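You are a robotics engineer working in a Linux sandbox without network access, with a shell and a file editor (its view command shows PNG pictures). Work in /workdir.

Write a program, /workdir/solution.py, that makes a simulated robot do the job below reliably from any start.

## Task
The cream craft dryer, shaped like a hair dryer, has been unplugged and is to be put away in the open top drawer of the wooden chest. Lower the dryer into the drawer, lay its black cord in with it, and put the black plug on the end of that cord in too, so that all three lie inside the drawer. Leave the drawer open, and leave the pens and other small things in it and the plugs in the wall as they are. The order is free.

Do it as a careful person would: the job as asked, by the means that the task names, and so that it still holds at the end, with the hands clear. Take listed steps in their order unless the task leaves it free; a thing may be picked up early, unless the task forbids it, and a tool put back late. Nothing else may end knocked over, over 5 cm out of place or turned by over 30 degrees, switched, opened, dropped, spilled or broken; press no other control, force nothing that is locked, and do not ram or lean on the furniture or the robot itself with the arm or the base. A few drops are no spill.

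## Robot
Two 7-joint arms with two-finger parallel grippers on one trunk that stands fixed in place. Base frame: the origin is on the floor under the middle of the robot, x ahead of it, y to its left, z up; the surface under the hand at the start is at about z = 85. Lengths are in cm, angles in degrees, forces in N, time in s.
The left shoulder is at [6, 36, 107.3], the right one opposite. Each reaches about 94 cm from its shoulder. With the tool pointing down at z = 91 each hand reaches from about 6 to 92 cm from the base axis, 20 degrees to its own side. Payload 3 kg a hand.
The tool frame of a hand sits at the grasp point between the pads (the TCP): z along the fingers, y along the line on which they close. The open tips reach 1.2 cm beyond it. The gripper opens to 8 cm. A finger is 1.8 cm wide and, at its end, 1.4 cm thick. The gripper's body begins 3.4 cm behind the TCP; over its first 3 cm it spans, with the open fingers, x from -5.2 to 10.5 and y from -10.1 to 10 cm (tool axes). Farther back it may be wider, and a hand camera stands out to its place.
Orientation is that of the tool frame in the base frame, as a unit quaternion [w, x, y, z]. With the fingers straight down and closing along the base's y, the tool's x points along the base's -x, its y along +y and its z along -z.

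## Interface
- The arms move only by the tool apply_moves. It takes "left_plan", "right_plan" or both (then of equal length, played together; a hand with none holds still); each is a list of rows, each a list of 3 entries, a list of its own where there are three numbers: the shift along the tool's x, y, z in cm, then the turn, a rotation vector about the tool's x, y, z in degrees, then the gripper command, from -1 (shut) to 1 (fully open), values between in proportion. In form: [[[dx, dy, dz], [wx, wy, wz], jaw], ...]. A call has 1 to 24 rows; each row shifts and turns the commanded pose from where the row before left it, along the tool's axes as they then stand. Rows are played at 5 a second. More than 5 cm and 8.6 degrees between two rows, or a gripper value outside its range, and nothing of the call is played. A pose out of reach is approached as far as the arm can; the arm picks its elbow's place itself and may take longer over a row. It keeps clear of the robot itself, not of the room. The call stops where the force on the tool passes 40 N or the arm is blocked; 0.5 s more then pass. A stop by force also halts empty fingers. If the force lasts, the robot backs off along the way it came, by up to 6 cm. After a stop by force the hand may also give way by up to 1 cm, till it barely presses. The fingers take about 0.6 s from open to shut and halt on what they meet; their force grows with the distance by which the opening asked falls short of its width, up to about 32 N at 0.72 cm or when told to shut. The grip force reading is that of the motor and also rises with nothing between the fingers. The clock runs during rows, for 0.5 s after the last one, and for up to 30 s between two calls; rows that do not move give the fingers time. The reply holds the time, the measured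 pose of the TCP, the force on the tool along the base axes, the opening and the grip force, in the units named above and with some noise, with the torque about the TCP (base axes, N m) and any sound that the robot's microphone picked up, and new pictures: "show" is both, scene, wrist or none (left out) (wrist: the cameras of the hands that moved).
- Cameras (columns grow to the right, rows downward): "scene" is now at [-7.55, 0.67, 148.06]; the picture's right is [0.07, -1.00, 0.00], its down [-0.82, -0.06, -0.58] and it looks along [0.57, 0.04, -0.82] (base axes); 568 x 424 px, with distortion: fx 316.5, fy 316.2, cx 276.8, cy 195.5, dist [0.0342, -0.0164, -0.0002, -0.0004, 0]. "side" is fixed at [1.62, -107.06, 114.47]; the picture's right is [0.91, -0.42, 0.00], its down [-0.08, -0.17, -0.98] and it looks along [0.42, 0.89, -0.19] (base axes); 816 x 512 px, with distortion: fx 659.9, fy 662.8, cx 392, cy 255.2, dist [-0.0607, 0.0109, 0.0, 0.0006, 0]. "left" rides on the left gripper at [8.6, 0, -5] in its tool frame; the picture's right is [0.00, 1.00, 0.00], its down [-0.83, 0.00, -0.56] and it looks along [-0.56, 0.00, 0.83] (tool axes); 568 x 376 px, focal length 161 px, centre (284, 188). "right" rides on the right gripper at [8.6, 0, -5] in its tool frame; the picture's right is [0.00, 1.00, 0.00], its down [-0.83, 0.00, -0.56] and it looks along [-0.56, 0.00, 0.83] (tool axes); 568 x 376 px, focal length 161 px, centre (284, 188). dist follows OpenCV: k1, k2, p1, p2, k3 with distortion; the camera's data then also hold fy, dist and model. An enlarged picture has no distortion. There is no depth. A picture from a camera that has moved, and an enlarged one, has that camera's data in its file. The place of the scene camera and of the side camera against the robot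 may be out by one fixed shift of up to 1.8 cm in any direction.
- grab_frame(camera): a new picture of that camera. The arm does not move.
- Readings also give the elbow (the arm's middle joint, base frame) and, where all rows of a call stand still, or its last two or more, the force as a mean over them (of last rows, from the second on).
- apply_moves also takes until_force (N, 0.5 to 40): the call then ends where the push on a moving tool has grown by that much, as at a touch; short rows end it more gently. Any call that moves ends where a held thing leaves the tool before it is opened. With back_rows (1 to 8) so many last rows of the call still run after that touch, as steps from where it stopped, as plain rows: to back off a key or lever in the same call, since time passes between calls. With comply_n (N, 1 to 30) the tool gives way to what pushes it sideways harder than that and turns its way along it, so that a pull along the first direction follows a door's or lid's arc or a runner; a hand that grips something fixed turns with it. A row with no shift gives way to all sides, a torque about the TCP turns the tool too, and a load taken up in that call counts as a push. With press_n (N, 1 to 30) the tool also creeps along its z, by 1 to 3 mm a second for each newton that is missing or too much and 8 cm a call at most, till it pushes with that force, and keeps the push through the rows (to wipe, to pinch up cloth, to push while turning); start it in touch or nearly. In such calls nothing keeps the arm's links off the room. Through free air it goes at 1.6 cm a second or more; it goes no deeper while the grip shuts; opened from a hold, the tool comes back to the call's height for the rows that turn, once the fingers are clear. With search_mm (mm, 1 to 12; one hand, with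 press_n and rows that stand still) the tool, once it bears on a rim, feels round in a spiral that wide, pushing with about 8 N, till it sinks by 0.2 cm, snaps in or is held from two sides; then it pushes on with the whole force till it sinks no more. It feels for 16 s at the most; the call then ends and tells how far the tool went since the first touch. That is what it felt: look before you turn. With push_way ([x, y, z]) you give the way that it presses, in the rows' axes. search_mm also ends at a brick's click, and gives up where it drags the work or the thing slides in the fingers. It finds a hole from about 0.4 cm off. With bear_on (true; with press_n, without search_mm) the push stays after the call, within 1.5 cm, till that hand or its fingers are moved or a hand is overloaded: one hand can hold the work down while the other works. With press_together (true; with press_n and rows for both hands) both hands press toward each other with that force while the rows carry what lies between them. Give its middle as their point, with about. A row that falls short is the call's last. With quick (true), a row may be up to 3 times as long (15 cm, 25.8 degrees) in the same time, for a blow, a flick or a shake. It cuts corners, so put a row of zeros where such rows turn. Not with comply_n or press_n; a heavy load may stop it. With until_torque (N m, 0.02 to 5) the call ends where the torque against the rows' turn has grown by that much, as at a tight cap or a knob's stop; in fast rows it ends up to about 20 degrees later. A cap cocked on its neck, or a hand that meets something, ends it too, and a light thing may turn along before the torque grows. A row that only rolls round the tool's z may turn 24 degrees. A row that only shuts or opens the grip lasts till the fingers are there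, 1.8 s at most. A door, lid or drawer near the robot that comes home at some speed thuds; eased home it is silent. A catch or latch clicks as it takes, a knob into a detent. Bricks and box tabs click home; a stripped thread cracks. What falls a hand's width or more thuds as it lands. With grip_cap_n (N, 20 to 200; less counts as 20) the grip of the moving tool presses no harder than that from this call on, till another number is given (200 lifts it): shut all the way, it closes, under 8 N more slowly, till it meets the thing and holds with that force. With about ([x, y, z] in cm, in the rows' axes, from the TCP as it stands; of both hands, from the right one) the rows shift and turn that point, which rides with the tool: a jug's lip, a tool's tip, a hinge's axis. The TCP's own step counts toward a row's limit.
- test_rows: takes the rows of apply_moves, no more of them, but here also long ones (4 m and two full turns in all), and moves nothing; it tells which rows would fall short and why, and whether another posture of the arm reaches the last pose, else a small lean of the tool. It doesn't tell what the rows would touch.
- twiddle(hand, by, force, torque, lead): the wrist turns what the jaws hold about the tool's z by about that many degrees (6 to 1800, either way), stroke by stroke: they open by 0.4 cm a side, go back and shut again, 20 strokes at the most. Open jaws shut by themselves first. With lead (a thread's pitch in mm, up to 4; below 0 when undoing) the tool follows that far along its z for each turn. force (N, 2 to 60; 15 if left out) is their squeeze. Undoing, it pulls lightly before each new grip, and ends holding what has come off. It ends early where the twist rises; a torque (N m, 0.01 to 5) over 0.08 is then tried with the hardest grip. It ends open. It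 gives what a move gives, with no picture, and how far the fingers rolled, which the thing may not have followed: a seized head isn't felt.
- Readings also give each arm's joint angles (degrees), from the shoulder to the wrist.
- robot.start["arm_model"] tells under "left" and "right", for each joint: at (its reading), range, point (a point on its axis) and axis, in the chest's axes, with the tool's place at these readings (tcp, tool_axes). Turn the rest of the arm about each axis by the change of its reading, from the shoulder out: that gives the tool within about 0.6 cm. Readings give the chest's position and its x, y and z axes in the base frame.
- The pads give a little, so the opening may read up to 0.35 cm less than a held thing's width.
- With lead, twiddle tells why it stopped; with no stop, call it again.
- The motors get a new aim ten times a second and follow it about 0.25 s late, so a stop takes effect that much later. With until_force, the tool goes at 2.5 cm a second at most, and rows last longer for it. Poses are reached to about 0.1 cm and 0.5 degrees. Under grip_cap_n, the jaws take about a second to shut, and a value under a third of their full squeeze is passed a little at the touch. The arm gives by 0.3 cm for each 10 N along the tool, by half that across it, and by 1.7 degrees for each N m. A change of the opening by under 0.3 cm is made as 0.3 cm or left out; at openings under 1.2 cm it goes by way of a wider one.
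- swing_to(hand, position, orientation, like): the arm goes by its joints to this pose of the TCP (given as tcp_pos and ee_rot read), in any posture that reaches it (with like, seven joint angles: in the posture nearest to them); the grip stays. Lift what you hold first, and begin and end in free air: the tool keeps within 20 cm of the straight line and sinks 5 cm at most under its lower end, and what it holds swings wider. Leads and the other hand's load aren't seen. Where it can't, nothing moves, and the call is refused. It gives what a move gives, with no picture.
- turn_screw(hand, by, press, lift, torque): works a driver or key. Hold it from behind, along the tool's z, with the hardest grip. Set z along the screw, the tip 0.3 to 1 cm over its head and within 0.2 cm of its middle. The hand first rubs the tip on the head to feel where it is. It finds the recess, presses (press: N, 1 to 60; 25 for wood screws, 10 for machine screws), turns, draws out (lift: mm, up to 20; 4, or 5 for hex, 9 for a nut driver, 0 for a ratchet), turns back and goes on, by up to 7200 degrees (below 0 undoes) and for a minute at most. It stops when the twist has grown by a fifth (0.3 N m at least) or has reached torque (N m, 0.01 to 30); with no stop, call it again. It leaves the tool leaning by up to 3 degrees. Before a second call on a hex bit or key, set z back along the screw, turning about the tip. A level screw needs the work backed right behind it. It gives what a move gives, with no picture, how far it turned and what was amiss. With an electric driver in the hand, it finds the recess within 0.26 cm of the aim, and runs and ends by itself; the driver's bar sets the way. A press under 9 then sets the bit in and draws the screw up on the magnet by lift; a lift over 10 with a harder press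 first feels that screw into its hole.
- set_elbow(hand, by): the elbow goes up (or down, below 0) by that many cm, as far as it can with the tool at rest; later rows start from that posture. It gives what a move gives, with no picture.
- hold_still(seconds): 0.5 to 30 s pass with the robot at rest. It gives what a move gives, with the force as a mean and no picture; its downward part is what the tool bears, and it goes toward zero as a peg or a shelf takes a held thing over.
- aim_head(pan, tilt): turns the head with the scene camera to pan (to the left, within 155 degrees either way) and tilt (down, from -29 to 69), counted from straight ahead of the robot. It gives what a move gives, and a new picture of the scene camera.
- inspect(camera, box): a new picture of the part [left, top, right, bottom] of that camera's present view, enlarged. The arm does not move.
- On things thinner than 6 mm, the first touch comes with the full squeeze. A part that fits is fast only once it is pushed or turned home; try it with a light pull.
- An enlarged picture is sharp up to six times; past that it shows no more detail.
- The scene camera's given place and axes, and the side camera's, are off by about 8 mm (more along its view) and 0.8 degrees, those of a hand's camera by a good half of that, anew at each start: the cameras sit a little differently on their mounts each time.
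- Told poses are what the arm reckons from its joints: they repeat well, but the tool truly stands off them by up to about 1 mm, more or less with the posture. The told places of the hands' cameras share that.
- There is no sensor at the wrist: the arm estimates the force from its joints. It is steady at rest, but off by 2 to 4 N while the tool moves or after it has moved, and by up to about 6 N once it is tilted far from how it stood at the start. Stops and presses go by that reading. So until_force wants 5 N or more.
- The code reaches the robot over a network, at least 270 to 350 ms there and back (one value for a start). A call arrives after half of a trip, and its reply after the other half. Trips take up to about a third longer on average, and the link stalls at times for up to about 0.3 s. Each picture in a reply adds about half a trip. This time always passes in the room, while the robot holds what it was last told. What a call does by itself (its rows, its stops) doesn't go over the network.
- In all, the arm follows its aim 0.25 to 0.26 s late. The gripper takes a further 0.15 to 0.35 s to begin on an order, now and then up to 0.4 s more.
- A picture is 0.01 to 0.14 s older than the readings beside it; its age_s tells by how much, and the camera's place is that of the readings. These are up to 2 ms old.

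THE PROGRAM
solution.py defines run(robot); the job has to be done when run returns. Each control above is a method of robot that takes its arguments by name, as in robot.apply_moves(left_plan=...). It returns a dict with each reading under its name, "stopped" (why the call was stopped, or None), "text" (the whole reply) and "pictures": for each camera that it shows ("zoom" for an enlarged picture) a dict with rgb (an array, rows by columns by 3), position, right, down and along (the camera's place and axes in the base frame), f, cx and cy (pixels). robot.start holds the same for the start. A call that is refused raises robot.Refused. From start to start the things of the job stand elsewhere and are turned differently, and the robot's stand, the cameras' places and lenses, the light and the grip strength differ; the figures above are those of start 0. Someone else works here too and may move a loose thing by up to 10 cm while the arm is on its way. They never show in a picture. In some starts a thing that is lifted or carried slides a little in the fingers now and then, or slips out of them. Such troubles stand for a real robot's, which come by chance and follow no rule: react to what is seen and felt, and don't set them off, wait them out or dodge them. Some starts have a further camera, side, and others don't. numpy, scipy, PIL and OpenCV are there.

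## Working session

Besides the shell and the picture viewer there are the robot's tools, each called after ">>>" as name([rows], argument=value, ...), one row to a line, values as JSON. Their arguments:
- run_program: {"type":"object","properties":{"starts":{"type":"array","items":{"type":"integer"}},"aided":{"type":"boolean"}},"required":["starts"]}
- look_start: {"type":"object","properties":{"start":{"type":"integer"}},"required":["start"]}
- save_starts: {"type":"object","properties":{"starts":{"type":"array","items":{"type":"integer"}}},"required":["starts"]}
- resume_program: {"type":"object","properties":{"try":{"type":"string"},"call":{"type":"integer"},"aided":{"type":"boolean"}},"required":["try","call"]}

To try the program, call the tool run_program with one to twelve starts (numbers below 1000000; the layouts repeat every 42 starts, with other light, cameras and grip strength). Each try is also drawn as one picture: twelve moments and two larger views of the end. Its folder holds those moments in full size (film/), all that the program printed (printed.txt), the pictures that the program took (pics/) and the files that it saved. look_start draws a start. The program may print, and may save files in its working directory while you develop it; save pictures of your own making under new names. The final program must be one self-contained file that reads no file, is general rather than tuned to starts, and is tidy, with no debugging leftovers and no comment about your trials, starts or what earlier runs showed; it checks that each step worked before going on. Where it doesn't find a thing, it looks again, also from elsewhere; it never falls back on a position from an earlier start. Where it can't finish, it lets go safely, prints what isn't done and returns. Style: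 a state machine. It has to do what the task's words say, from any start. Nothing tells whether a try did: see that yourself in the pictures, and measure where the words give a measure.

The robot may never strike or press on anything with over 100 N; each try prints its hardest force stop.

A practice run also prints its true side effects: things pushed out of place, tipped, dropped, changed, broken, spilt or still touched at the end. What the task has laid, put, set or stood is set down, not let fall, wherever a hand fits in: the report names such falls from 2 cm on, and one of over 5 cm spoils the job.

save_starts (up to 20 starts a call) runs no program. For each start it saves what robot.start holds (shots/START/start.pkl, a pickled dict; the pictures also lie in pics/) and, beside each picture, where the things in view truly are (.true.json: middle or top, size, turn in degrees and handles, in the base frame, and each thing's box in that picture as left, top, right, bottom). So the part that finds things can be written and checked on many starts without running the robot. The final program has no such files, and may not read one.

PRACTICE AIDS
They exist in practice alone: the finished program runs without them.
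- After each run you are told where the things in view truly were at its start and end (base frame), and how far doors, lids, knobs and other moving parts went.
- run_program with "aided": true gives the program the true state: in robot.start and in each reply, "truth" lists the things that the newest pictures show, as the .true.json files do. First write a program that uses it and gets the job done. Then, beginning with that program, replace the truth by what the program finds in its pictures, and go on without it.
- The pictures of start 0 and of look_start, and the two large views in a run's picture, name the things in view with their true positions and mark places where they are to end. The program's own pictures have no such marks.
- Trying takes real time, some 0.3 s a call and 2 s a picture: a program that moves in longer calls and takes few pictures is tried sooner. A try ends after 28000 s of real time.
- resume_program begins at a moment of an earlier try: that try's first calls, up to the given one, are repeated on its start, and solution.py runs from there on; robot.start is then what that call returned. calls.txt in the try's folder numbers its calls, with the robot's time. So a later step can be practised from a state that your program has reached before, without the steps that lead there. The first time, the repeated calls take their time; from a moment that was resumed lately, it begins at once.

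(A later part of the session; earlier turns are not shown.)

View /workdir/dev/t288.png

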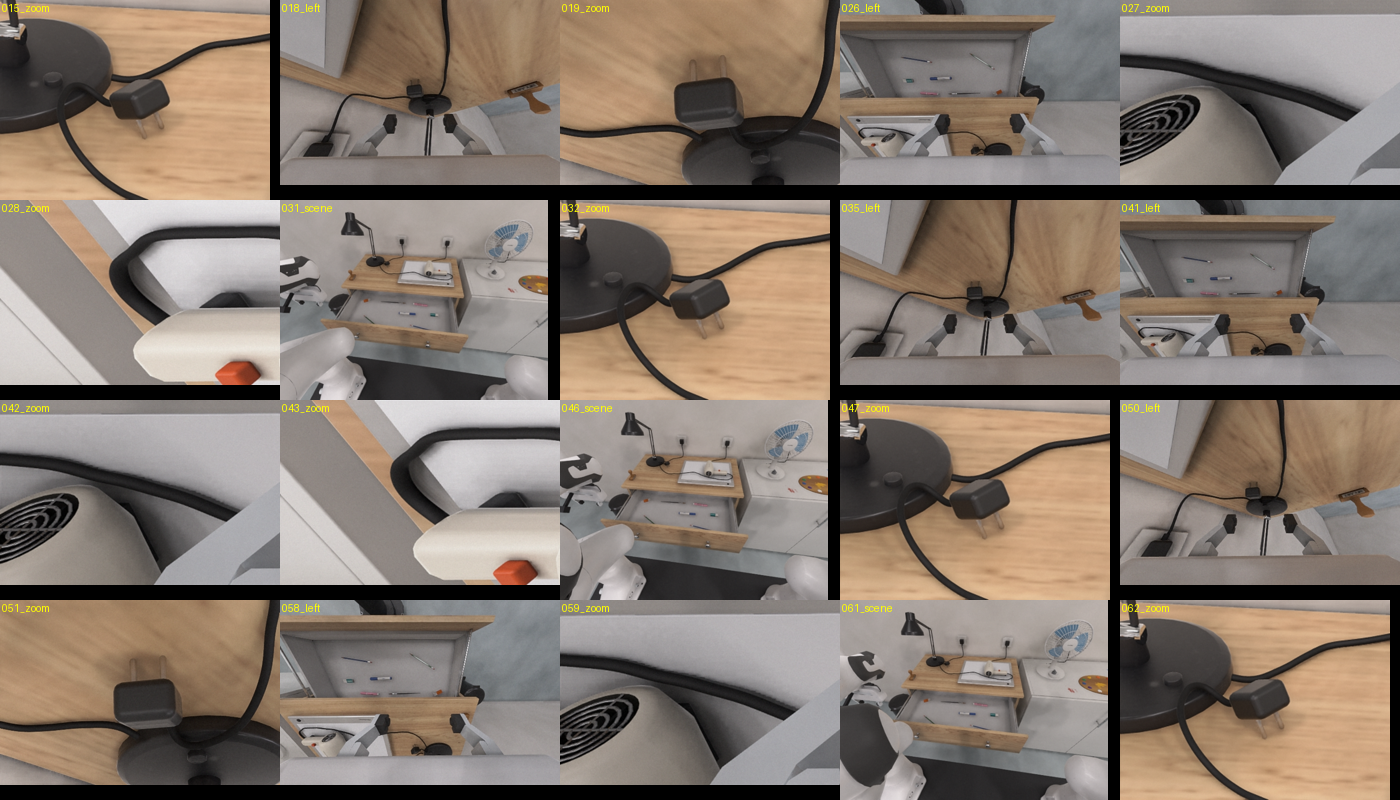

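```bash
cd /workdir/dev; wc -l p1.py p2.py p3.py p4.py dbg.py; cat p4.py
```

```text
  231 p1.py
  177 p2.py
  248 p3.py
  549 p4.py
   82 dbg.py
 1287 total


# ---------------------------------------------------------------- the job

HAND = {"plug": "left", "dryer": "right"}
SHAPE = {"plug": PLUG, "dryer": DRYER}
HEIGHTS_ON_TOP, HEIGHTS_ON_FLOOR = {"plug": 2.8, "dryer": 6.0}, {"plug": 1.8, "dryer": 3.7}
FIRM_WIDTHS = {"plug": (2.0, 4.3), "dryer": (6.6, 7.6)}
PARKED = {"left": pose_at((28, 55, 104)), "right": pose_at((28, -55, 104))}
HEAD_AIMS = ((8, 45), (-12, 45), (28, 45))
FAR, NEAR = 10.0, 4.5
MOST_VISITS, MOST_DRAWER_TRIES = 10, 3


class State(Enum):
    SURVEY = auto()
    FIND = auto()
    TAKE_PLUG = auto()
    TAKE_DRYER = auto()
    CARRY = auto()
    LOWER = auto()
    SET_DOWN = auto()
    CHECK = auto()
    GIVE_UP = auto()
    END = auto()


class Job:
    """The state machine. Each state is the method of the same name and returns the next state."""

    def __init__(self, robot):
        self.robot, self.arms = robot, Arms(robot)
        self.eyes = Eyes(robot, self.arms)
        self.visits, self.drawer_tries = Counter(), Counter()
        self.outside = {"dryer", "cord", "plug"}
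        self.chest = self.opening = self.floor = self.lamp = None
        self.lying = {"plug": None, "dryer": None}
        self.blocks, self.routes = [], {}
        self.span, self.inset = 50.0, 4.9
        self.dryer_in_hand, self.cord_hangs_out = None, False
        self.laid, self.left_over_drawer = set(), set()

    def run(self):
        state = State.SURVEY
        while state is not State.END:
            self.visits[state] += 1
            if self.visits[state] > MOST_VISITS:
                state = State.GIVE_UP
            try:
                state = getattr(self, state.name.lower())()
            except self.robot.Refused as refusal:
                print("A move was refused:", refusal)
                state = State.END if state is State.GIVE_UP else State.GIVE_UP
        if self.outside:
            print("Not done. Not seen inside the drawer:", ", ".join(sorted(self.outside)))
        else:
            print("Done: the dryer, its cord and its plug lie inside the drawer.")

    # ---- what is where

    def place(self, x, y, z, yaw=0.0, forward=0.0, leftward=0.0):
        """A pose whose position is given in the chest's frame."""
        return pose_at(self.chest.out((x, y, z)), yaw, forward, leftward)

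    def held(self):
        return [thing for thing, side in HAND.items() if self.arms.holds(side)]

    def firmly_held(self, thing):
        low, high = FIRM_WIDTHS[thing]
        return thing in self.held() and low < self.arms.width(HAND[thing]) < high

    def ground(self, position):
        """Height of what is under a point: the chest's top or the drawer's floor."""
        x, _, z = self.chest.into(position)
        return TOP_HEIGHT + (0 if x > 0 and z > 0 else FLOOR)

    def highest(self):
        """Height of the highest holding hand in the chest's frame."""
        return max(self.arms.pose(HAND[thing])[2] for thing in self.held()) - TOP_HEIGHT

    def wanted(self):
        """The things to fetch: first those not seen in the drawer, last those that fell into it."""
        loose = [thing for thing in HAND if thing not in self.held()]
        fallen = [thing for thing in loose if thing not in self.laid and not self.held()]
        return [thing for thing in loose if thing in self.outside] or fallen

    def next_state(self):
        for thing in self.wanted():
            return State["TAKE_" + thing.upper()] if self.lying[thing] else State.FIND
        return State.CARRY if self.held() else State.CHECK

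    def note(self, thing, frame):
        """Keep where a thing was seen and whether that is inside the drawer."""
        self.lying[thing] = frame
        self.outside.add(thing)
        if frame:
            x, y, z = self.chest.into(frame.out(np.vstack(SHAPE[thing]))).T
            if x.min() > -self.opening - 1.5 and abs(y).max() < DRAWER_HALF_WIDTH + 1.5 and z.max() < RAIL:
                self.outside.discard(thing)
        return frame

    # ---- looking

    def grounds(self, thing):
        """Points where a thing's middle may be, over the top and over the drawer's floor, the likelier first."""
        height = HEIGHTS_ON_TOP[thing]
        top = grid((-4, TOP_DEPTH - 2.2 * height), (-TOP_HALF_WIDTH, TOP_HALF_WIDTH), height, 0.5)
        floor = grid((-self.opening, DRAWER_LENGTH - self.opening), (-DRAWER_HALF_WIDTH, DRAWER_HALF_WIDTH),
                     FLOOR + HEIGHTS_ON_FLOOR[thing], 0.5)
        order = (floor, top) if HAND[thing] in self.left_over_drawer else (top, floor)
        return [self.chest.out(points) for points in order]

    def lookout(self, side, x=-9.0, y=20.0):
        """A pose high over the drawer from which a hand's camera sees the drawer and the top."""
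        return self.place(x, y * OUTWARD[side], 23, 0, -18 - 0.8 * x)

    def overview(self):
        """Views from four places over the drawer, as (side, view)."""
        views = []
        for x, left_y, right_y in ((-18, 26, 14), (-6, 14, 26)):
            self.arms.travel(left=self.lookout("left", x, left_y), right=self.lookout("right", x, right_y))
            views += [(side, self.eyes.view(side)) for side in OUTWARD]
        return views

    def vantages(self, side):
        """Views of the chest from one place after another, as (camera, view)."""
        for camera, pose in ((side, self.lookout(side)), ("scene", PARKED[side]),
                             (side, self.place(-10, 4 * OUTWARD[side], 23, 0, 5)),
                             (side, self.place(-10, 28 * OUTWARD[side], 23, 0, 5))):
            self.arms.travel(**{side: pose})
            yield camera, self.eyes.view(camera)
            self.make_way_for(side)

    def sight_dryer(self, camera, view, expected=None):
        """Look for the dryer, anywhere or only round an expected frame."""
        for points in self.grounds("dryer"):
            for spot in dryer_spots(view, points):
                if expected is None or np.linalg.norm(spot - expected.origin) < 14:
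                    dryer = fit_dryer(view, spot, camera != "scene", expected)
                    if dryer:
                        return self.note("dryer", dryer)
        return self.note("dryer", None)

    def sight_plug(self, camera, view, expected=None, close_ups=None):
        """Look for the plug, anywhere or only at an expected place.

        close_ups holds earlier ones to fit it to as well, and is left with those that agree.
        """
        close_ups = [] if close_ups is None else close_ups
        known = ((self.lying["dryer"], DRYER), (self.lamp, LAMP))
        others = [frame.out(part) for frame, parts in known if frame for part in parts]
        view.hide(others)
        for points in self.grounds("plug"):
            for spot in plug_spots(view, points):
                if expected is None or np.linalg.norm(spot - expected) < 5:
                    newest = self.eyes.close_up(camera, view, spot, 5.5).hide(others)
                    for earlier in ([close_ups[-2:]] if close_ups else []) + [[]]:
                        plug = fit_plug([*earlier, newest], spot)
                        if plug:
                            close_ups[:] = [*earlier, newest]
                            return self.note("plug", plug)
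        return self.note("plug", None)

    # ---- planning

    def gateway(self, side, pose):
        """A pose in front of the chest from which the way to a pose over its top is free.

        So near the trunk the hand must lean little, or the wrist folds over.
        """
        y, angles = np.clip(self.chest.into(pose[:3])[1], -25, 20), righted(pose, 20)[3:]
        options = [self.place(-10, y - shift, z, *angles) for shift in (0, 4, 8, 12, 16) for z in (17, 13)]
        return min(options, key=lambda option: crowding(side, [option, pose], self.blocks, 3.0))

    def way_in(self, side, pose):
        """Waypoints from high in front of the chest, down past its edge, to a pose in the drawer."""
        x, y, z = self.chest.into(pose[:3])
        options = []
        for gate, depth in product(range(-17, -9), (-7, -11, -15)):
            way = [self.place(gate, y, height, *pose[3:]) for height in (9, max(depth, z))] + [pose]
            options.append((crowding(side, way, self.blocks, 2.0) + 0.02 * (abs(gate - x) - depth), way))
        return min(options, key=lambda option: option[0])[1]

    def within_reach(self, thing, grasp):
        """Whether a thing is to be taken with a grasp; one in the drawer stays if no hand fits in there."""
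        side = HAND[thing]
        if thing in self.outside:
            return True
        way = self.way_in(side, backed(grasp, FAR)) + [grasp]
        if self.drawer_tries[thing] < MOST_DRAWER_TRIES and crowding(side, way, self.blocks, 1.2) < 0.2:
            return True
        self.laid.add(thing)
        return False

    def plan_plug_grasp(self):
        """Across the plug's level pair of faces, beside the pins, leaning as little as reach and room allow."""
        plug, dryer = self.lying["plug"], self.lying["dryer"]
        on_top, on_side = plug.origin[2] > TOP_HEIGHT, abs(plug.axes[2, 0]) > 0.7
        middle, opening = (plug.out((0, -1.45, 0)), FULL_OPENING) if on_side else (plug.origin, 6.2)
        blocks = self.blocks + ([barrel_block(dryer), handle_block(dryer)] if dryer else [])
        ground, skews = (TOP_HEIGHT, (0,)) if on_top else (TOP_HEIGHT + FLOOR, (0, -20, 20))
        options = []
        for square, skew, forward, leftward in product(grip_yaws("left", plug.axes[:, 2 if on_side else 0]), skews,
                                                       range(-20, 46, 5), range(-15, 26, 5)):
            yaw = square + skew
            grasp = pose_at(middle - 0.7 * UP, yaw, forward, leftward)
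            slant = abs(tool_at(grasp).axes[2, 1])
            grasp[2] = max(grasp[2], ground + 1.8 + slant * opening / 2)
            cost = crowding("left", [backed(grasp, FAR), grasp, shifted(grasp, 3 * UP)], blocks, 2.0)
            cost += 6 * slant + 0.02 * np.hypot(forward, leftward) + 0.03 * abs(skew)
            cost += 0.004 * abs(yaw) + 0.002 * abs(yaw - self.arms.pose("left")[3])
            options.append((cost, grasp))
        return min(options, key=lambda option: option[0])[1], opening

    def plan_dryer_grasp(self):
        """Across the barrel beside the handle, leaning along the barrel as it will in the drawer."""
        dryer = self.lying["dryer"]
        blocks = self.blocks + [handle_block(dryer)]
        along = unit(dryer.axes[:2, 0]) * np.linalg.det(dryer.axes)
        options = []
        for yaw, forward, leftward in product(grip_yaws("right", (-along[1], along[0])),
                                              range(-6, 44, 4), range(-16, 17, 4)):
            grasp = pose_at(dryer.out((0.2, 0, 0)) + 0.6 * UP, yaw, forward, leftward)
            cost = crowding("right", [backed(grasp, FAR), grasp, shifted(grasp, 3 * UP)], blocks)
            cost += 3 * abs(tool_at(grasp).axes[2, 1]) + 0.04 * np.linalg.norm(grasp[4:] - 10 * turn(z=yaw)[:2, 0])
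            cost += 0.01 * abs(yaw - heading(along))
            options.append((cost, grasp))
        return min(options, key=lambda option: option[0])[1]

    def room_for(self, thing, yaw):
        """For each point of the floor, the room left round a thing laid there by a hand at some yaw."""
        if thing == "plug":
            return self.floor[1] - 4.5
        axes, footprint = self.chest.axes.T @ turn(z=yaw) @ self.dryer_in_hand, np.zeros((65, 65), np.uint8)
        for part in DRYER:
            cv2.fillConvexPoly(footprint, cv2.convexHull(np.int32(np.rint(32 + 2 * part @ axes[1::-1].T))), 1)
        return cv2.erode(self.floor[1], footprint)

    def plan_route(self, thing, wished, choices):
        """Waypoints that bring a thing over the edge, down to a free spot near a wished one and a little beyond.

        choices are the hand's angles to choose from, best first.
        """
        side, points = HAND[thing], self.floor[0][::2, ::2].reshape(-1, 3)
        misfit = np.maximum(1.5 - self.room_for(thing, choices[0][0])[::2, ::2].ravel(), 0) ** 2
        misfit += 0.06 * np.linalg.norm(points[:, :2] - wished, axis=1) + 0.1 * np.maximum(points[:, 1] - wished[1], 0)
        misfit[points[:, 0] > -self.inset] = np.inf
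        options = []
        for index, (rank, angles) in product(np.argsort(misfit)[:120], enumerate(choices)):
            rest = self.place(*points[index, :2], FLOOR + HEIGHTS_ON_FLOOR[thing] + 0.5, *angles)
            options.append((misfit[index] + 0.1 * rank + 2 * crowding(side, [rest], self.blocks, 1.3), rest))
        rest = min(options, key=lambda option: option[0])[1]
        way = self.way_in(side, backed(rest, 4))
        x, _, z = self.chest.into(self.arms.pose(side)[:3])
        edge = self.place(0, self.chest.into(rest[:3])[1], 9.5, *rest[3:]) if x > -5 and z > 0 else way[0]
        return [edge, *way, backed(rest, -1.2)]

    def plan_carry(self, thing):
        """The dryer to the right, with room for the cord's bend; the plug so far left as to draw the cord out."""
        pose, dryer_y = self.arms.pose(HAND[thing]), 22 - DRAWER_HALF_WIDTH
        if thing == "plug":
            choices = [(np.clip(pose[3], -15, 15), forward, 0) for forward in (4, 0)]
            return self.plan_route(thing, (-5, min(dryer_y + self.span, DRAWER_HALF_WIDTH - 12)), choices)
        yaw = (heading(self.chest.axes[:, 0]) - heading(self.dryer_in_hand[:, 0]) + 90) % 180 - 90
        forward, leftward, _ = turn(z=yaw - pose[3]) @ (*pose[4:], 0)
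        choices = [(yaw, np.clip(forward, 6, 16) - less, np.clip(leftward, -8, 8)) for less in (0, 4, 8)]
        return self.plan_route(thing, (-6, dryer_y), choices)

    # ---- moves

    def make_way_for(self, side):
        """Park the other hand, unless it holds something."""
        other, = set(OUTWARD) - {side}
        if not self.arms.holds(other) and self.arms.miss(other, PARKED[other]) > 5:
            self.arms.travel(**{other: PARKED[other]})

    def approach(self, side, grasp):
        """Go to FAR from a grasp; wide turns are made in front of the chest."""
        now, hover = self.arms.pose(side), backed(grasp, FAR)
        near = np.linalg.norm(now[:3] - grasp[:3]) < 20 and abs(now[3] - grasp[3]) < 45
        if near and (grasp[2] > TOP_HEIGHT or np.linalg.norm(now[:3] - hover[:3]) < 7):
            return self.arms.move(step=2.5, **{side: [shifted(now, UP * max(hover[2] - now[2], 0)), hover]})
        self.withdraw(side)
        self.make_way_for(side)
        if grasp[2] > TOP_HEIGHT:
            return self.arms.move(**{side: [self.gateway(side, hover), hover]})
        way = self.way_in(side, hover)
        self.arms.move(**{side: shifted(way[0], 8 * UP)})
        self.arms.square_up(side)
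        return self.arms.move(step=2.0, guard=10, **{side: way})

    def withdraw(self, side):
        """Bring an empty hand up out of the drawer, or back from over the top."""
        pose = self.arms.pose(side)
        x, _, z = self.chest.into(pose[:3])
        if z < 0 and x < 0:
            way = self.way_in(side, backed(pose, 4))
            self.arms.move(step=2.5, **{side: [*way[::-1], shifted(way[0], 6 * UP)]})
        elif x > -5:
            raised = shifted(pose, UP * np.clip(13 - z, 0, 9))
            self.arms.move(step=3.0, **{side: [raised, self.gateway(side, raised)]})

    def close_on(self, thing, grasp):
        """Go down to a grasp and shut the fingers, unless they meet something well short of it."""
        side = HAND[thing]
        self.arms.feel(side, grasp, 0.6)
        self.note(thing, None)
        self.laid.discard(thing)
        if self.arms.miss(side, grasp) < 1.3:
            self.arms.grip(**{side: 0})
        return self.firmly_held(thing)

    def let_go(self, side):
        """Open a hand bit by bit, as the cord may spring, lift it off the ground, open it fully and draw it clear."""
        if self.ground(self.arms.pose(side)[:3]) < TOP_HEIGHT:
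            self.left_over_drawer.add(side)
        if self.arms.holds(side):
            for opening in np.unique(np.minimum(self.arms.width(side) + 0.4 * np.arange(1, 5), FULL_OPENING)):
                self.arms.grip(**{side: float(opening)})
        if self.arms.opening[side] < FULL_OPENING:
            self.arms.move(step=1.0, **{side: backed(self.arms.pose(side), 1.2)})
            self.arms.grip(**{side: FULL_OPENING})
        self.withdraw(side)

    def put_down(self, side):
        """Lower whatever a hand holds on to what is under it, away from the top's edge, and let go."""
        if self.arms.holds(side):
            pose = self.arms.pose(side)
            x, y, z = self.chest.into(pose[:3])
            if z > 5 and -9 < x < 8:
                pose = self.place(8, y, z, *pose[3:])
                self.arms.move(guard=10, **{side: pose})
            self.arms.feel(side, shifted(pose, (self.ground(pose[:3]) + 1.4 - pose[2]) * UP), np.inf)
        self.let_go(side)

    def back_off(self, thing):
        """Leave a thing that was not taken, to be looked for afresh."""
        if self.arms.pose(HAND[thing])[2] < TOP_HEIGHT:
            self.drawer_tries[thing] += 2 if self.arms.blocked else 1
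        self.put_down(HAND[thing])
        self.note(thing, None)
        return self.next_state()

    def lift_plug(self):
        """Bring it low over the top to an open place; False if the hold is not fit for carrying."""
        grasp = self.arms.pose("left")
        inward = (self.chest.out((10, 13, 0)) - grasp[:3]) * (1, 1, 0)
        first = np.clip(inward, -4, 4)
        path = [shifted(grasp, 0.3 * first + UP), shifted(grasp, first + 3 * UP)]
        awkward = abs(tool_at(grasp).axes[2, 1]) > 0.2 or grasp[3] < -125
        if awkward and np.linalg.norm(inward) > 8:
            self.arms.move(step=1.5, left=[*path, righted(shifted(grasp, inward + 3 * UP), 22)])
            return False
        self.routes["plug"] = route = self.plan_carry("plug")
        if self.arms.move(step=1.5, left=[*path, self.place(10, 13, 6, *route[0][3:])]):
            self.arms.square_up("left")
        return self.firmly_held("plug")

    def lift_dryer(self):
        """Lift it and turn it the way that it is to lie, still low over the top."""
        grasp = self.arms.pose("right")
        self.routes["dryer"] = route = self.plan_carry("dryer")
        height = max(self.chest.into(grasp[:3])[2] + 3.5, 9.5)
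        stand = self.place(13, self.chest.into(route[0][:3])[1], height, *route[0][3:])
        self.arms.move(step=1.2, right=[shifted(grasp, (-1, 0, 3)), shifted(grasp, (-3, 0, 3.5)), stand])
        return self.firmly_held("dryer")

    def lift_off_floor(self, thing):
        """Raise a fallen thing just enough to move it to a free spot in the middle of the drawer."""
        side = HAND[thing]
        raised = backed(self.arms.pose(side), 4)
        self.inset = self.opening / 2 - 4
        self.routes[thing] = self.plan_route(thing, self.chest.into(raised[:3])[:2], [raised[3:]])
        return self.arms.move(step=2.0, guard=15, **{side: raised}) and self.firmly_held(thing)

    def lift_out(self, thing):
        """Raise a thing from the drawer's floor up past the edge, and its end of the cord with it."""
        side = HAND[thing]
        self.routes[thing] = route = self.plan_carry(thing)
        way = self.way_in(side, backed(self.arms.pose(side), 4))
        if not self.arms.move(step=2.0, guard=15, **{side: [*way[::-1], route[0]]}):
            return False
        self.arms.square_up(side)
        return self.firmly_held(thing)

    def pick_up(self, thing, grasp):
        """Grip a thing and lift it in the way that suits where it lies; False if it isn't firmly held then."""
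        if not self.close_on(thing, grasp):
            return False
        if grasp[2] < TOP_HEIGHT:
            return self.lift_out(thing) if self.cord_hangs_out else self.lift_off_floor(thing)
        return self.lift_plug() if thing == "plug" else self.lift_dryer()

    def follow(self, first, last, step):
        """Take the holding hands along a part of their routes; False after a hindrance or a loss."""
        things = self.held()
        paths = {HAND[thing]: self.routes[thing][first:last] for thing in things}
        arrived = self.arms.move(step=step, guard=10, **paths)
        lost = [thing for thing in things if thing not in self.held()]
        for thing in lost:
            self.let_go(HAND[thing])
        if not arrived and not lost:
            self.make_room()
        return arrived and not lost

    def make_room(self):
        """Plan again: further from the edge after a blocked arm, else with a slacker cord."""
        if self.arms.blocked:
            self.inset = min(self.inset + 3, self.opening / 2)
        else:
            self.span = min(self.span, self.arms.pose("left")[1] - self.arms.pose("right")[1]) - 3
        for thing in self.held():
            self.routes[thing] = self.plan_carry(thing)

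    # ---- states

    def survey(self):
        """Find the chest from afar, then measure it and the free floor of its drawer from above."""
        self.arms.move(**PARKED)
        pan, tilt = HEAD_AIMS[(self.visits[State.SURVEY] - 1) % len(HEAD_AIMS)]
        picture = self.robot.aim_head(pan=pan, tilt=tilt)["pictures"]["scene"]
        self.chest = rough = find_chest(self.eyes.view("scene", picture))
        if rough is None:
            return State.SURVEY
        self.arms.move(**{side: self.lookout(side) for side in OUTWARD})
        for side in OUTWARD:
            self.eyes.calibrate_hand(side)
        views = self.overview()
        self.arms.move(**PARKED)
        self.chest, self.opening = refine_chest([view for _, view in views], rough)
        if np.linalg.norm(self.chest.origin - rough.origin) > 6:
            return State.SURVEY
        self.eyes.correction["scene"] += self.chest.origin - rough.origin
        scene = self.eyes.view("scene", picture)
        grey = self.chest.out(grid((-15, -2), (-30, 30), FLOOR, 1.0))
        for camera, view in views + [("scene", scene)]:
            self.eyes.tone[camera] = view.balance(grey)
        self.floor = floor_room([view for _, view in views], self.chest, self.opening)
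        self.lamp = find_lamp(scene, self.chest)
        self.blocks = chest_blocks(self.chest, self.opening) + (lamp_blocks(self.lamp) if self.lamp else [])
        self.sight_dryer("scene", scene)
        self.sight_plug("scene", scene)
        return self.next_state()

    def find(self):
        """Look for the next thing to pick up from one place after another."""
        thing = self.wanted()[0]
        sight = self.sight_plug if thing == "plug" else self.sight_dryer
        any(sight(camera, view) for camera, view in self.vantages(HAND[thing]))
        return self.next_state()

    def take_plug(self):
        """Close in on the plug until two near looks agree with the grasp, then lift it."""
        close_ups = []

        def look():
            """How far the plug is from where it was last seen, or None if it is gone."""
            before = self.lying["plug"].origin
            plug = self.sight_plug("left", self.eyes.view("left"), before, close_ups)
            return plug.origin - before if plug else None

        for _ in range(4):
            grasp, self.arms.opening["left"] = self.plan_plug_grasp()
            if not self.within_reach("plug", grasp):
                break
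            shift = look() if self.approach("left", grasp) else None
            if shift is None:
                break
            if np.linalg.norm(shift) > 3.5:
                continue
            grasp = shifted(grasp, shift)
            if not self.arms.move(step=2.0, guard=8, left=backed(grasp, NEAR)) or look() is None:
                break
            final, self.arms.opening["left"] = self.plan_plug_grasp()
            if len(close_ups) < 2 or np.linalg.norm((final - grasp) / (2, 2, 2, 30, 20, 20)) > 1:
                continue
            self.arms.move(step=2.0, guard=8, left=backed(final, NEAR))
            if self.pick_up("plug", final):
                return self.next_state()
            break
        return self.back_off("plug")

    def take_dryer(self):
        """Close in on the dryer until two near looks agree with the grasp, then lift it."""
        def look():
            return self.sight_dryer("right", self.eyes.view("right"), self.lying["dryer"])

        for _ in range(4):
            grasp = self.plan_dryer_grasp()
            far = self.within_reach("dryer", grasp) and self.approach("right", grasp) and look()
            if not far:
                break
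            final = self.plan_dryer_grasp()
            if np.linalg.norm((final - grasp) / (3.5, 3.5, 3.5, 20, 15, 15)) > 1:
                continue
            near = self.arms.move(step=2.0, guard=8, right=backed(final, 6)) and look()
            if not near:
                break
            if np.linalg.norm(near.out(GRILLE) - far.out(GRILLE), axis=1).max() > 1.2:
                continue
            self.dryer_in_hand = turn(z=-final[3]) @ near.axes
            if self.pick_up("dryer", final):
                return self.next_state()
            break
        return self.back_off("dryer")

    def carry(self):
        """Bring what is held out over the drawer, drawing the cord off the top between the hands."""
        return State.LOWER if self.highest() < RAIL or self.follow(0, 2, 2.5) else self.next_state()

    def lower(self):
        """Go down past the chest's edge to just above the floor."""
        if self.follow(3 if self.highest() < RAIL else 2, 4, 2.0):
            return State.SET_DOWN
        return State.LOWER if self.held() else self.next_state()

    def set_down(self):
        """Lower each thing until it bears on the floor, and only then let go."""
        things = self.held()
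        for thing in reversed(things):
            self.arms.feel(HAND[thing], self.routes[thing][-1], 2.0)
            if self.arms.blocked:
                self.make_room()
                return State.LOWER
        for thing in things:
            self.let_go(HAND[thing])
        self.laid.update(things)
        return self.next_state()

    def check(self):
        """Both ends have been seen in the drawer; if the cord hangs out of it, lay one of them again."""
        self.cord_hangs_out = cord_over_border([view for _, view in self.overview()], self.chest, self.opening)
        if self.cord_hangs_out:
            self.laid.discard("plug" if self.visits[State.CHECK] % 2 else "dryer")
            return self.next_state() if self.visits[State.CHECK] < 4 else State.GIVE_UP
        self.outside.discard("cord")
        self.arms.travel(**PARKED)
        return State.END

    def give_up(self):
        """Put down what is held on whatever is under it, and draw the hands clear."""
        for thing in self.held():
            self.put_down(HAND[thing])
        self.arms.travel(**PARKED)
        return State.END


def run(robot):
    Job(robot).run()
```

```bash
cd /workdir/dev; cat p2.py
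```

```text
# ---------------------------------------------------------------- finding things

def grid(xs, ys, z, step):
    x, y = np.meshgrid(np.arange(*xs, step), np.arange(*ys, step), indexing="ij")
    return np.dstack([x, y, np.full(x.shape, float(z))])


def peak(scores, points):
    index = np.unravel_index(scores.argmax(), scores.shape)
    return scores[index], points[index]


def peaks(scores, points, least, apart):
    """The best few points of a grid, away from its border, that score enough and lie apart."""
    scores, points = scores[5:-5, 5:-5].copy(), points[5:-5, 5:-5]
    for _ in range(5):
        strength, spot = peak(scores, points)
        if strength > least:
            yield spot
        scores[np.linalg.norm(points - spot, axis=2) < apart] = -1


def disc_mean(image, radius):
    kernel = disc(radius).astype(np.float32)
    return cv2.filter2D(image, -1, kernel / kernel.sum())


def settle(evidence, parts, starts, free, penalty=lambda frame: 0.0):
    """Fit a shape to (view, colour map) pairs from several starting frames.

    free gives the first step in x, y, z and the three turns; 0 holds that one fixed.
    Returns the best frame and how well the colour fills its outline, from -1 to 1.
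    """
    free = np.array(free, float)
    scales = [(view.depth(starts[0].origin) / view.focal) ** 2 for view, _ in evidence]

    def covers(frame):
        placed = [frame.out(part) for part in parts]
        return np.dot(scales, [cover(view, colours, placed) for view, colours in evidence])

    def improve(frame, size, tries):
        basis = np.diag(free * size)[free > 0]

        def score(x):
            moved = frame.moved(x @ basis)
            return covers(moved)[0] / len(evidence) - penalty(moved)

        value, x = climb(score, len(basis), tries)
        return value, frame.moved(x @ basis)

    for keep, size, tries in ((8, 1.0, 70), (3, 0.6, 200), (1, 0.3, 300)):
        ranked = sorted((improve(frame, size, tries) for frame in starts), key=lambda pair: -pair[0])
        starts = [frame for _, frame in ranked[:keep]]
    total, area = covers(starts[0])
    return starts[0], total / max(area, 1e-6)


def find_chest(view):
    """The chest's top, as the slab that covers most wood."""
    points = grid((20, 140), (-110, 110), TOP_HEIGHT, 1.0)
    wood = view.wood()
    share = cv2.blur(view.sample(wood, points), (int(2 * TOP_HALF_WIDTH), int(TOP_DEPTH)))
    middle = peak(share, points)[1]
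    starts = [Frame(middle - turn(z=yaw)[:, 0] * TOP_DEPTH / 2, turn(z=yaw)) for yaw in (-15, 0, 15)]
    chest, fill = settle([(view, wood)], TOP, starts, (3, 3, 0, 0, 0, 5))
    return chest if fill > 0.1 else None


def refine_chest(views, chest):
    """The chest's frame and how far the drawer stands out, from views over the drawer."""
    evidence = [(view, view.wood()) for view in views]

    def score(frame, opening):
        parts = [frame.out(part) for part in TOP + [FRONT_EDGE - (opening, 0, 0)]]
        return sum(cover(view, wood, parts)[0] for view, wood in evidence)

    opening = max(np.arange(12.0, 42.0), key=lambda guess: score(chest, guess))
    for size in (1.5, 0.5):
        basis = np.eye(6)[[0, 1, 5]] * size
        x = climb(lambda x: score(chest.moved(x[:3] @ basis), opening + x[3] * size), 4, 200)[1]
        chest, opening = chest.moved(x[:3] @ basis), opening + x[3] * size
    return chest, opening


def find_lamp(view, chest):
    points = chest.out(grid((0, TOP_DEPTH), (-TOP_HALF_WIDTH, TOP_HALF_WIDTH), 1, 0.5))
    black = view.black()
    strength, foot = peak(disc_mean(view.sample(black, points), 14), points)
    if strength < 0.5:
        return None
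    starts = [Frame(foot - UP, turn(z=yaw)) for yaw in range(0, 360, 30)]
    return settle([(view, black)], LAMP, starts, (1, 1, 0, 0, 0, 10))[0]


def dryer_spots(view, points):
    """Places among the given points that look like a cream barrel on another ground."""
    cream = view.sample(view.cream(), points)
    return peaks(disc_mean(cream, 6) - 0.5 * np.maximum(disc_mean(cream, 24), 0), points, 0.4, 10)


def fit_dryer(view, spot, near, guess=None):
    """The dryer with its barrel about at a spot, and hardly higher; near views also give its height and tilt."""
    def penalty(frame):
        rise = frame.origin[2] - spot[2]
        return 150 * (1 - frame.axes[2, 2]) + 0.2 * rise ** 2 + 20 * max(rise - 0.3, 0) ** 2

    cream = view.cream()
    starts = [Frame(spot, turn(z=yaw) * (1, side, 1)) for yaw in range(0, 360, 30) for side in (1, -1)]
    dryer, fill = settle([(view, cream)], DRYER, starts + ([guess] if guess else []), (2, 2, 0, 0, 0, 12))
    if near:
        cream = cream * (1 - view.outline([dryer.out(GRILLE)]))
        dryer, fill = settle([(view, cream)], DRYER, [dryer], (1, 1, 1, 5, 5, 5), penalty)
    stands_out = surround(view, cream, [dryer.out(part) for part in DRYER], 1.5) < -0.2
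    confirms = guess and np.linalg.norm(dryer.origin - guess.origin) < 1.5
    return dryer if fill > 0.55 and (stands_out or confirms) and np.linalg.norm(dryer.origin - spot) < 8 else None


def darker(light, radius):
    """Colour map of dark things too small to hold a disc of this radius in pixels."""
    ground = cv2.morphologyEx(light, cv2.MORPH_CLOSE, disc(radius))
    return ramp(0.58 - light / np.maximum(ground, 1), 0.08)


def plug_spots(view, points):
    """Places among the given points that look like a black block on a lighter ground."""
    black = darker(view.sample(view.light(), points), 7) * view.sample(view.seen, points)
    return peaks(disc_mean(black, 3), points, 0.4, 5)


def fit_plug(views, spot):
    """The plug near a spot. It mostly rests with its x axis level, else with that axis upright."""
    def penalty(frame):
        rise, stray = frame.axes[2, 0] ** 2, np.abs(frame.origin - spot - 0.5 * UP) - (2.5, 2.5, 1.7)
        return 3 * rise * (1 - rise) + 0.1 * rise + (np.maximum(stray, 0) ** 2).sum()

    evidence = []
    for view in views:
        black = darker(view.light(), 3 * view.focal / view.depth(spot)) * view.seen
        evidence.append((view, np.minimum(black, 3 * black)))
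    rests = (turn(x=10), turn(x=60), turn(y=90))
    starts = [Frame(spot, turn(z=yaw) @ rest) for yaw in range(0, 360, 30) for rest in rests]
    plug, fill = settle(evidence, PLUG, starts, (0.6, 0.6, 0.6, 15, 15, 15), penalty)
    placed, light = [plug.out(part) for part in PLUG], views[-1].light()
    as_dark = light < 1.5 * cv2.mean(light, views[-1].outline(placed))[0]
    stands_out = surround(views[-1], as_dark, placed, 0.8) < 0.4
    return plug if fill > 0.6 and stands_out and np.linalg.norm(plug.origin - spot) < 5 else None


def floor_room(views, chest, opening):
    """Points of the drawer's floor, in the chest's frame, and how far each is from a small thing or a wall."""
    points = grid((0.5 - opening, 10), (-DRAWER_HALF_WIDTH, DRAWER_HALF_WIDTH), FLOOR + 0.6, 0.5)
    contrasts = []
    for view in views:
        colour = view.sample(view.rgb, chest.out(points))
        ground = np.maximum(cv2.medianBlur(np.clip(colour, 0, 255).astype(np.uint8), 15), 1)
        contrasts.append(cv2.dilate(np.abs(colour / ground - 1).max(axis=2), disc(1)))
    bare = (np.min(contrasts, axis=0) < 0.1).astype(np.uint8)
    bare[0] = bare[:, 0] = bare[:, -1] = 0
    return points, 0.5 * cv2.distanceTransform(bare, cv2.DIST_L2, 5) + 0.3


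def cord_over_border(views, chest, opening):
    """Whether a dark line crosses the edge of the top, the drawer's front or the rim of one of its sides."""
    wide, deep = np.arange(-42, 42, 0.2), np.arange(1 - opening, -1, 0.2)
    across = np.linspace(0, 1, 9)[:, None]
    bands = [(0.8 + 2 * across, wide, 0.3), (0.3 - opening - FRONT_THICKNESS + 1.2 * across, wide, 0.3 - TOP_THICKNESS)]
    bands += [(deep, side * (DRAWER_HALF_WIDTH - 0.3), RIM - 0.5 - 2 * across) for side in (1, -1)]

    def crossed(view, points):
        light = view.sample(view.light(), points)
        dark = light < 0.62 * cv2.morphologyEx(light, cv2.MORPH_CLOSE, np.ones((1, 21)))
        return (dark & (view.sample(view.seen, points) > 0.99)).any(axis=1).mean() > 0.7

    return any(sum(crossed(view, chest.out(np.dstack(np.broadcast_arrays(*band)))) for view in views) >= 2
               for band in bands)
```

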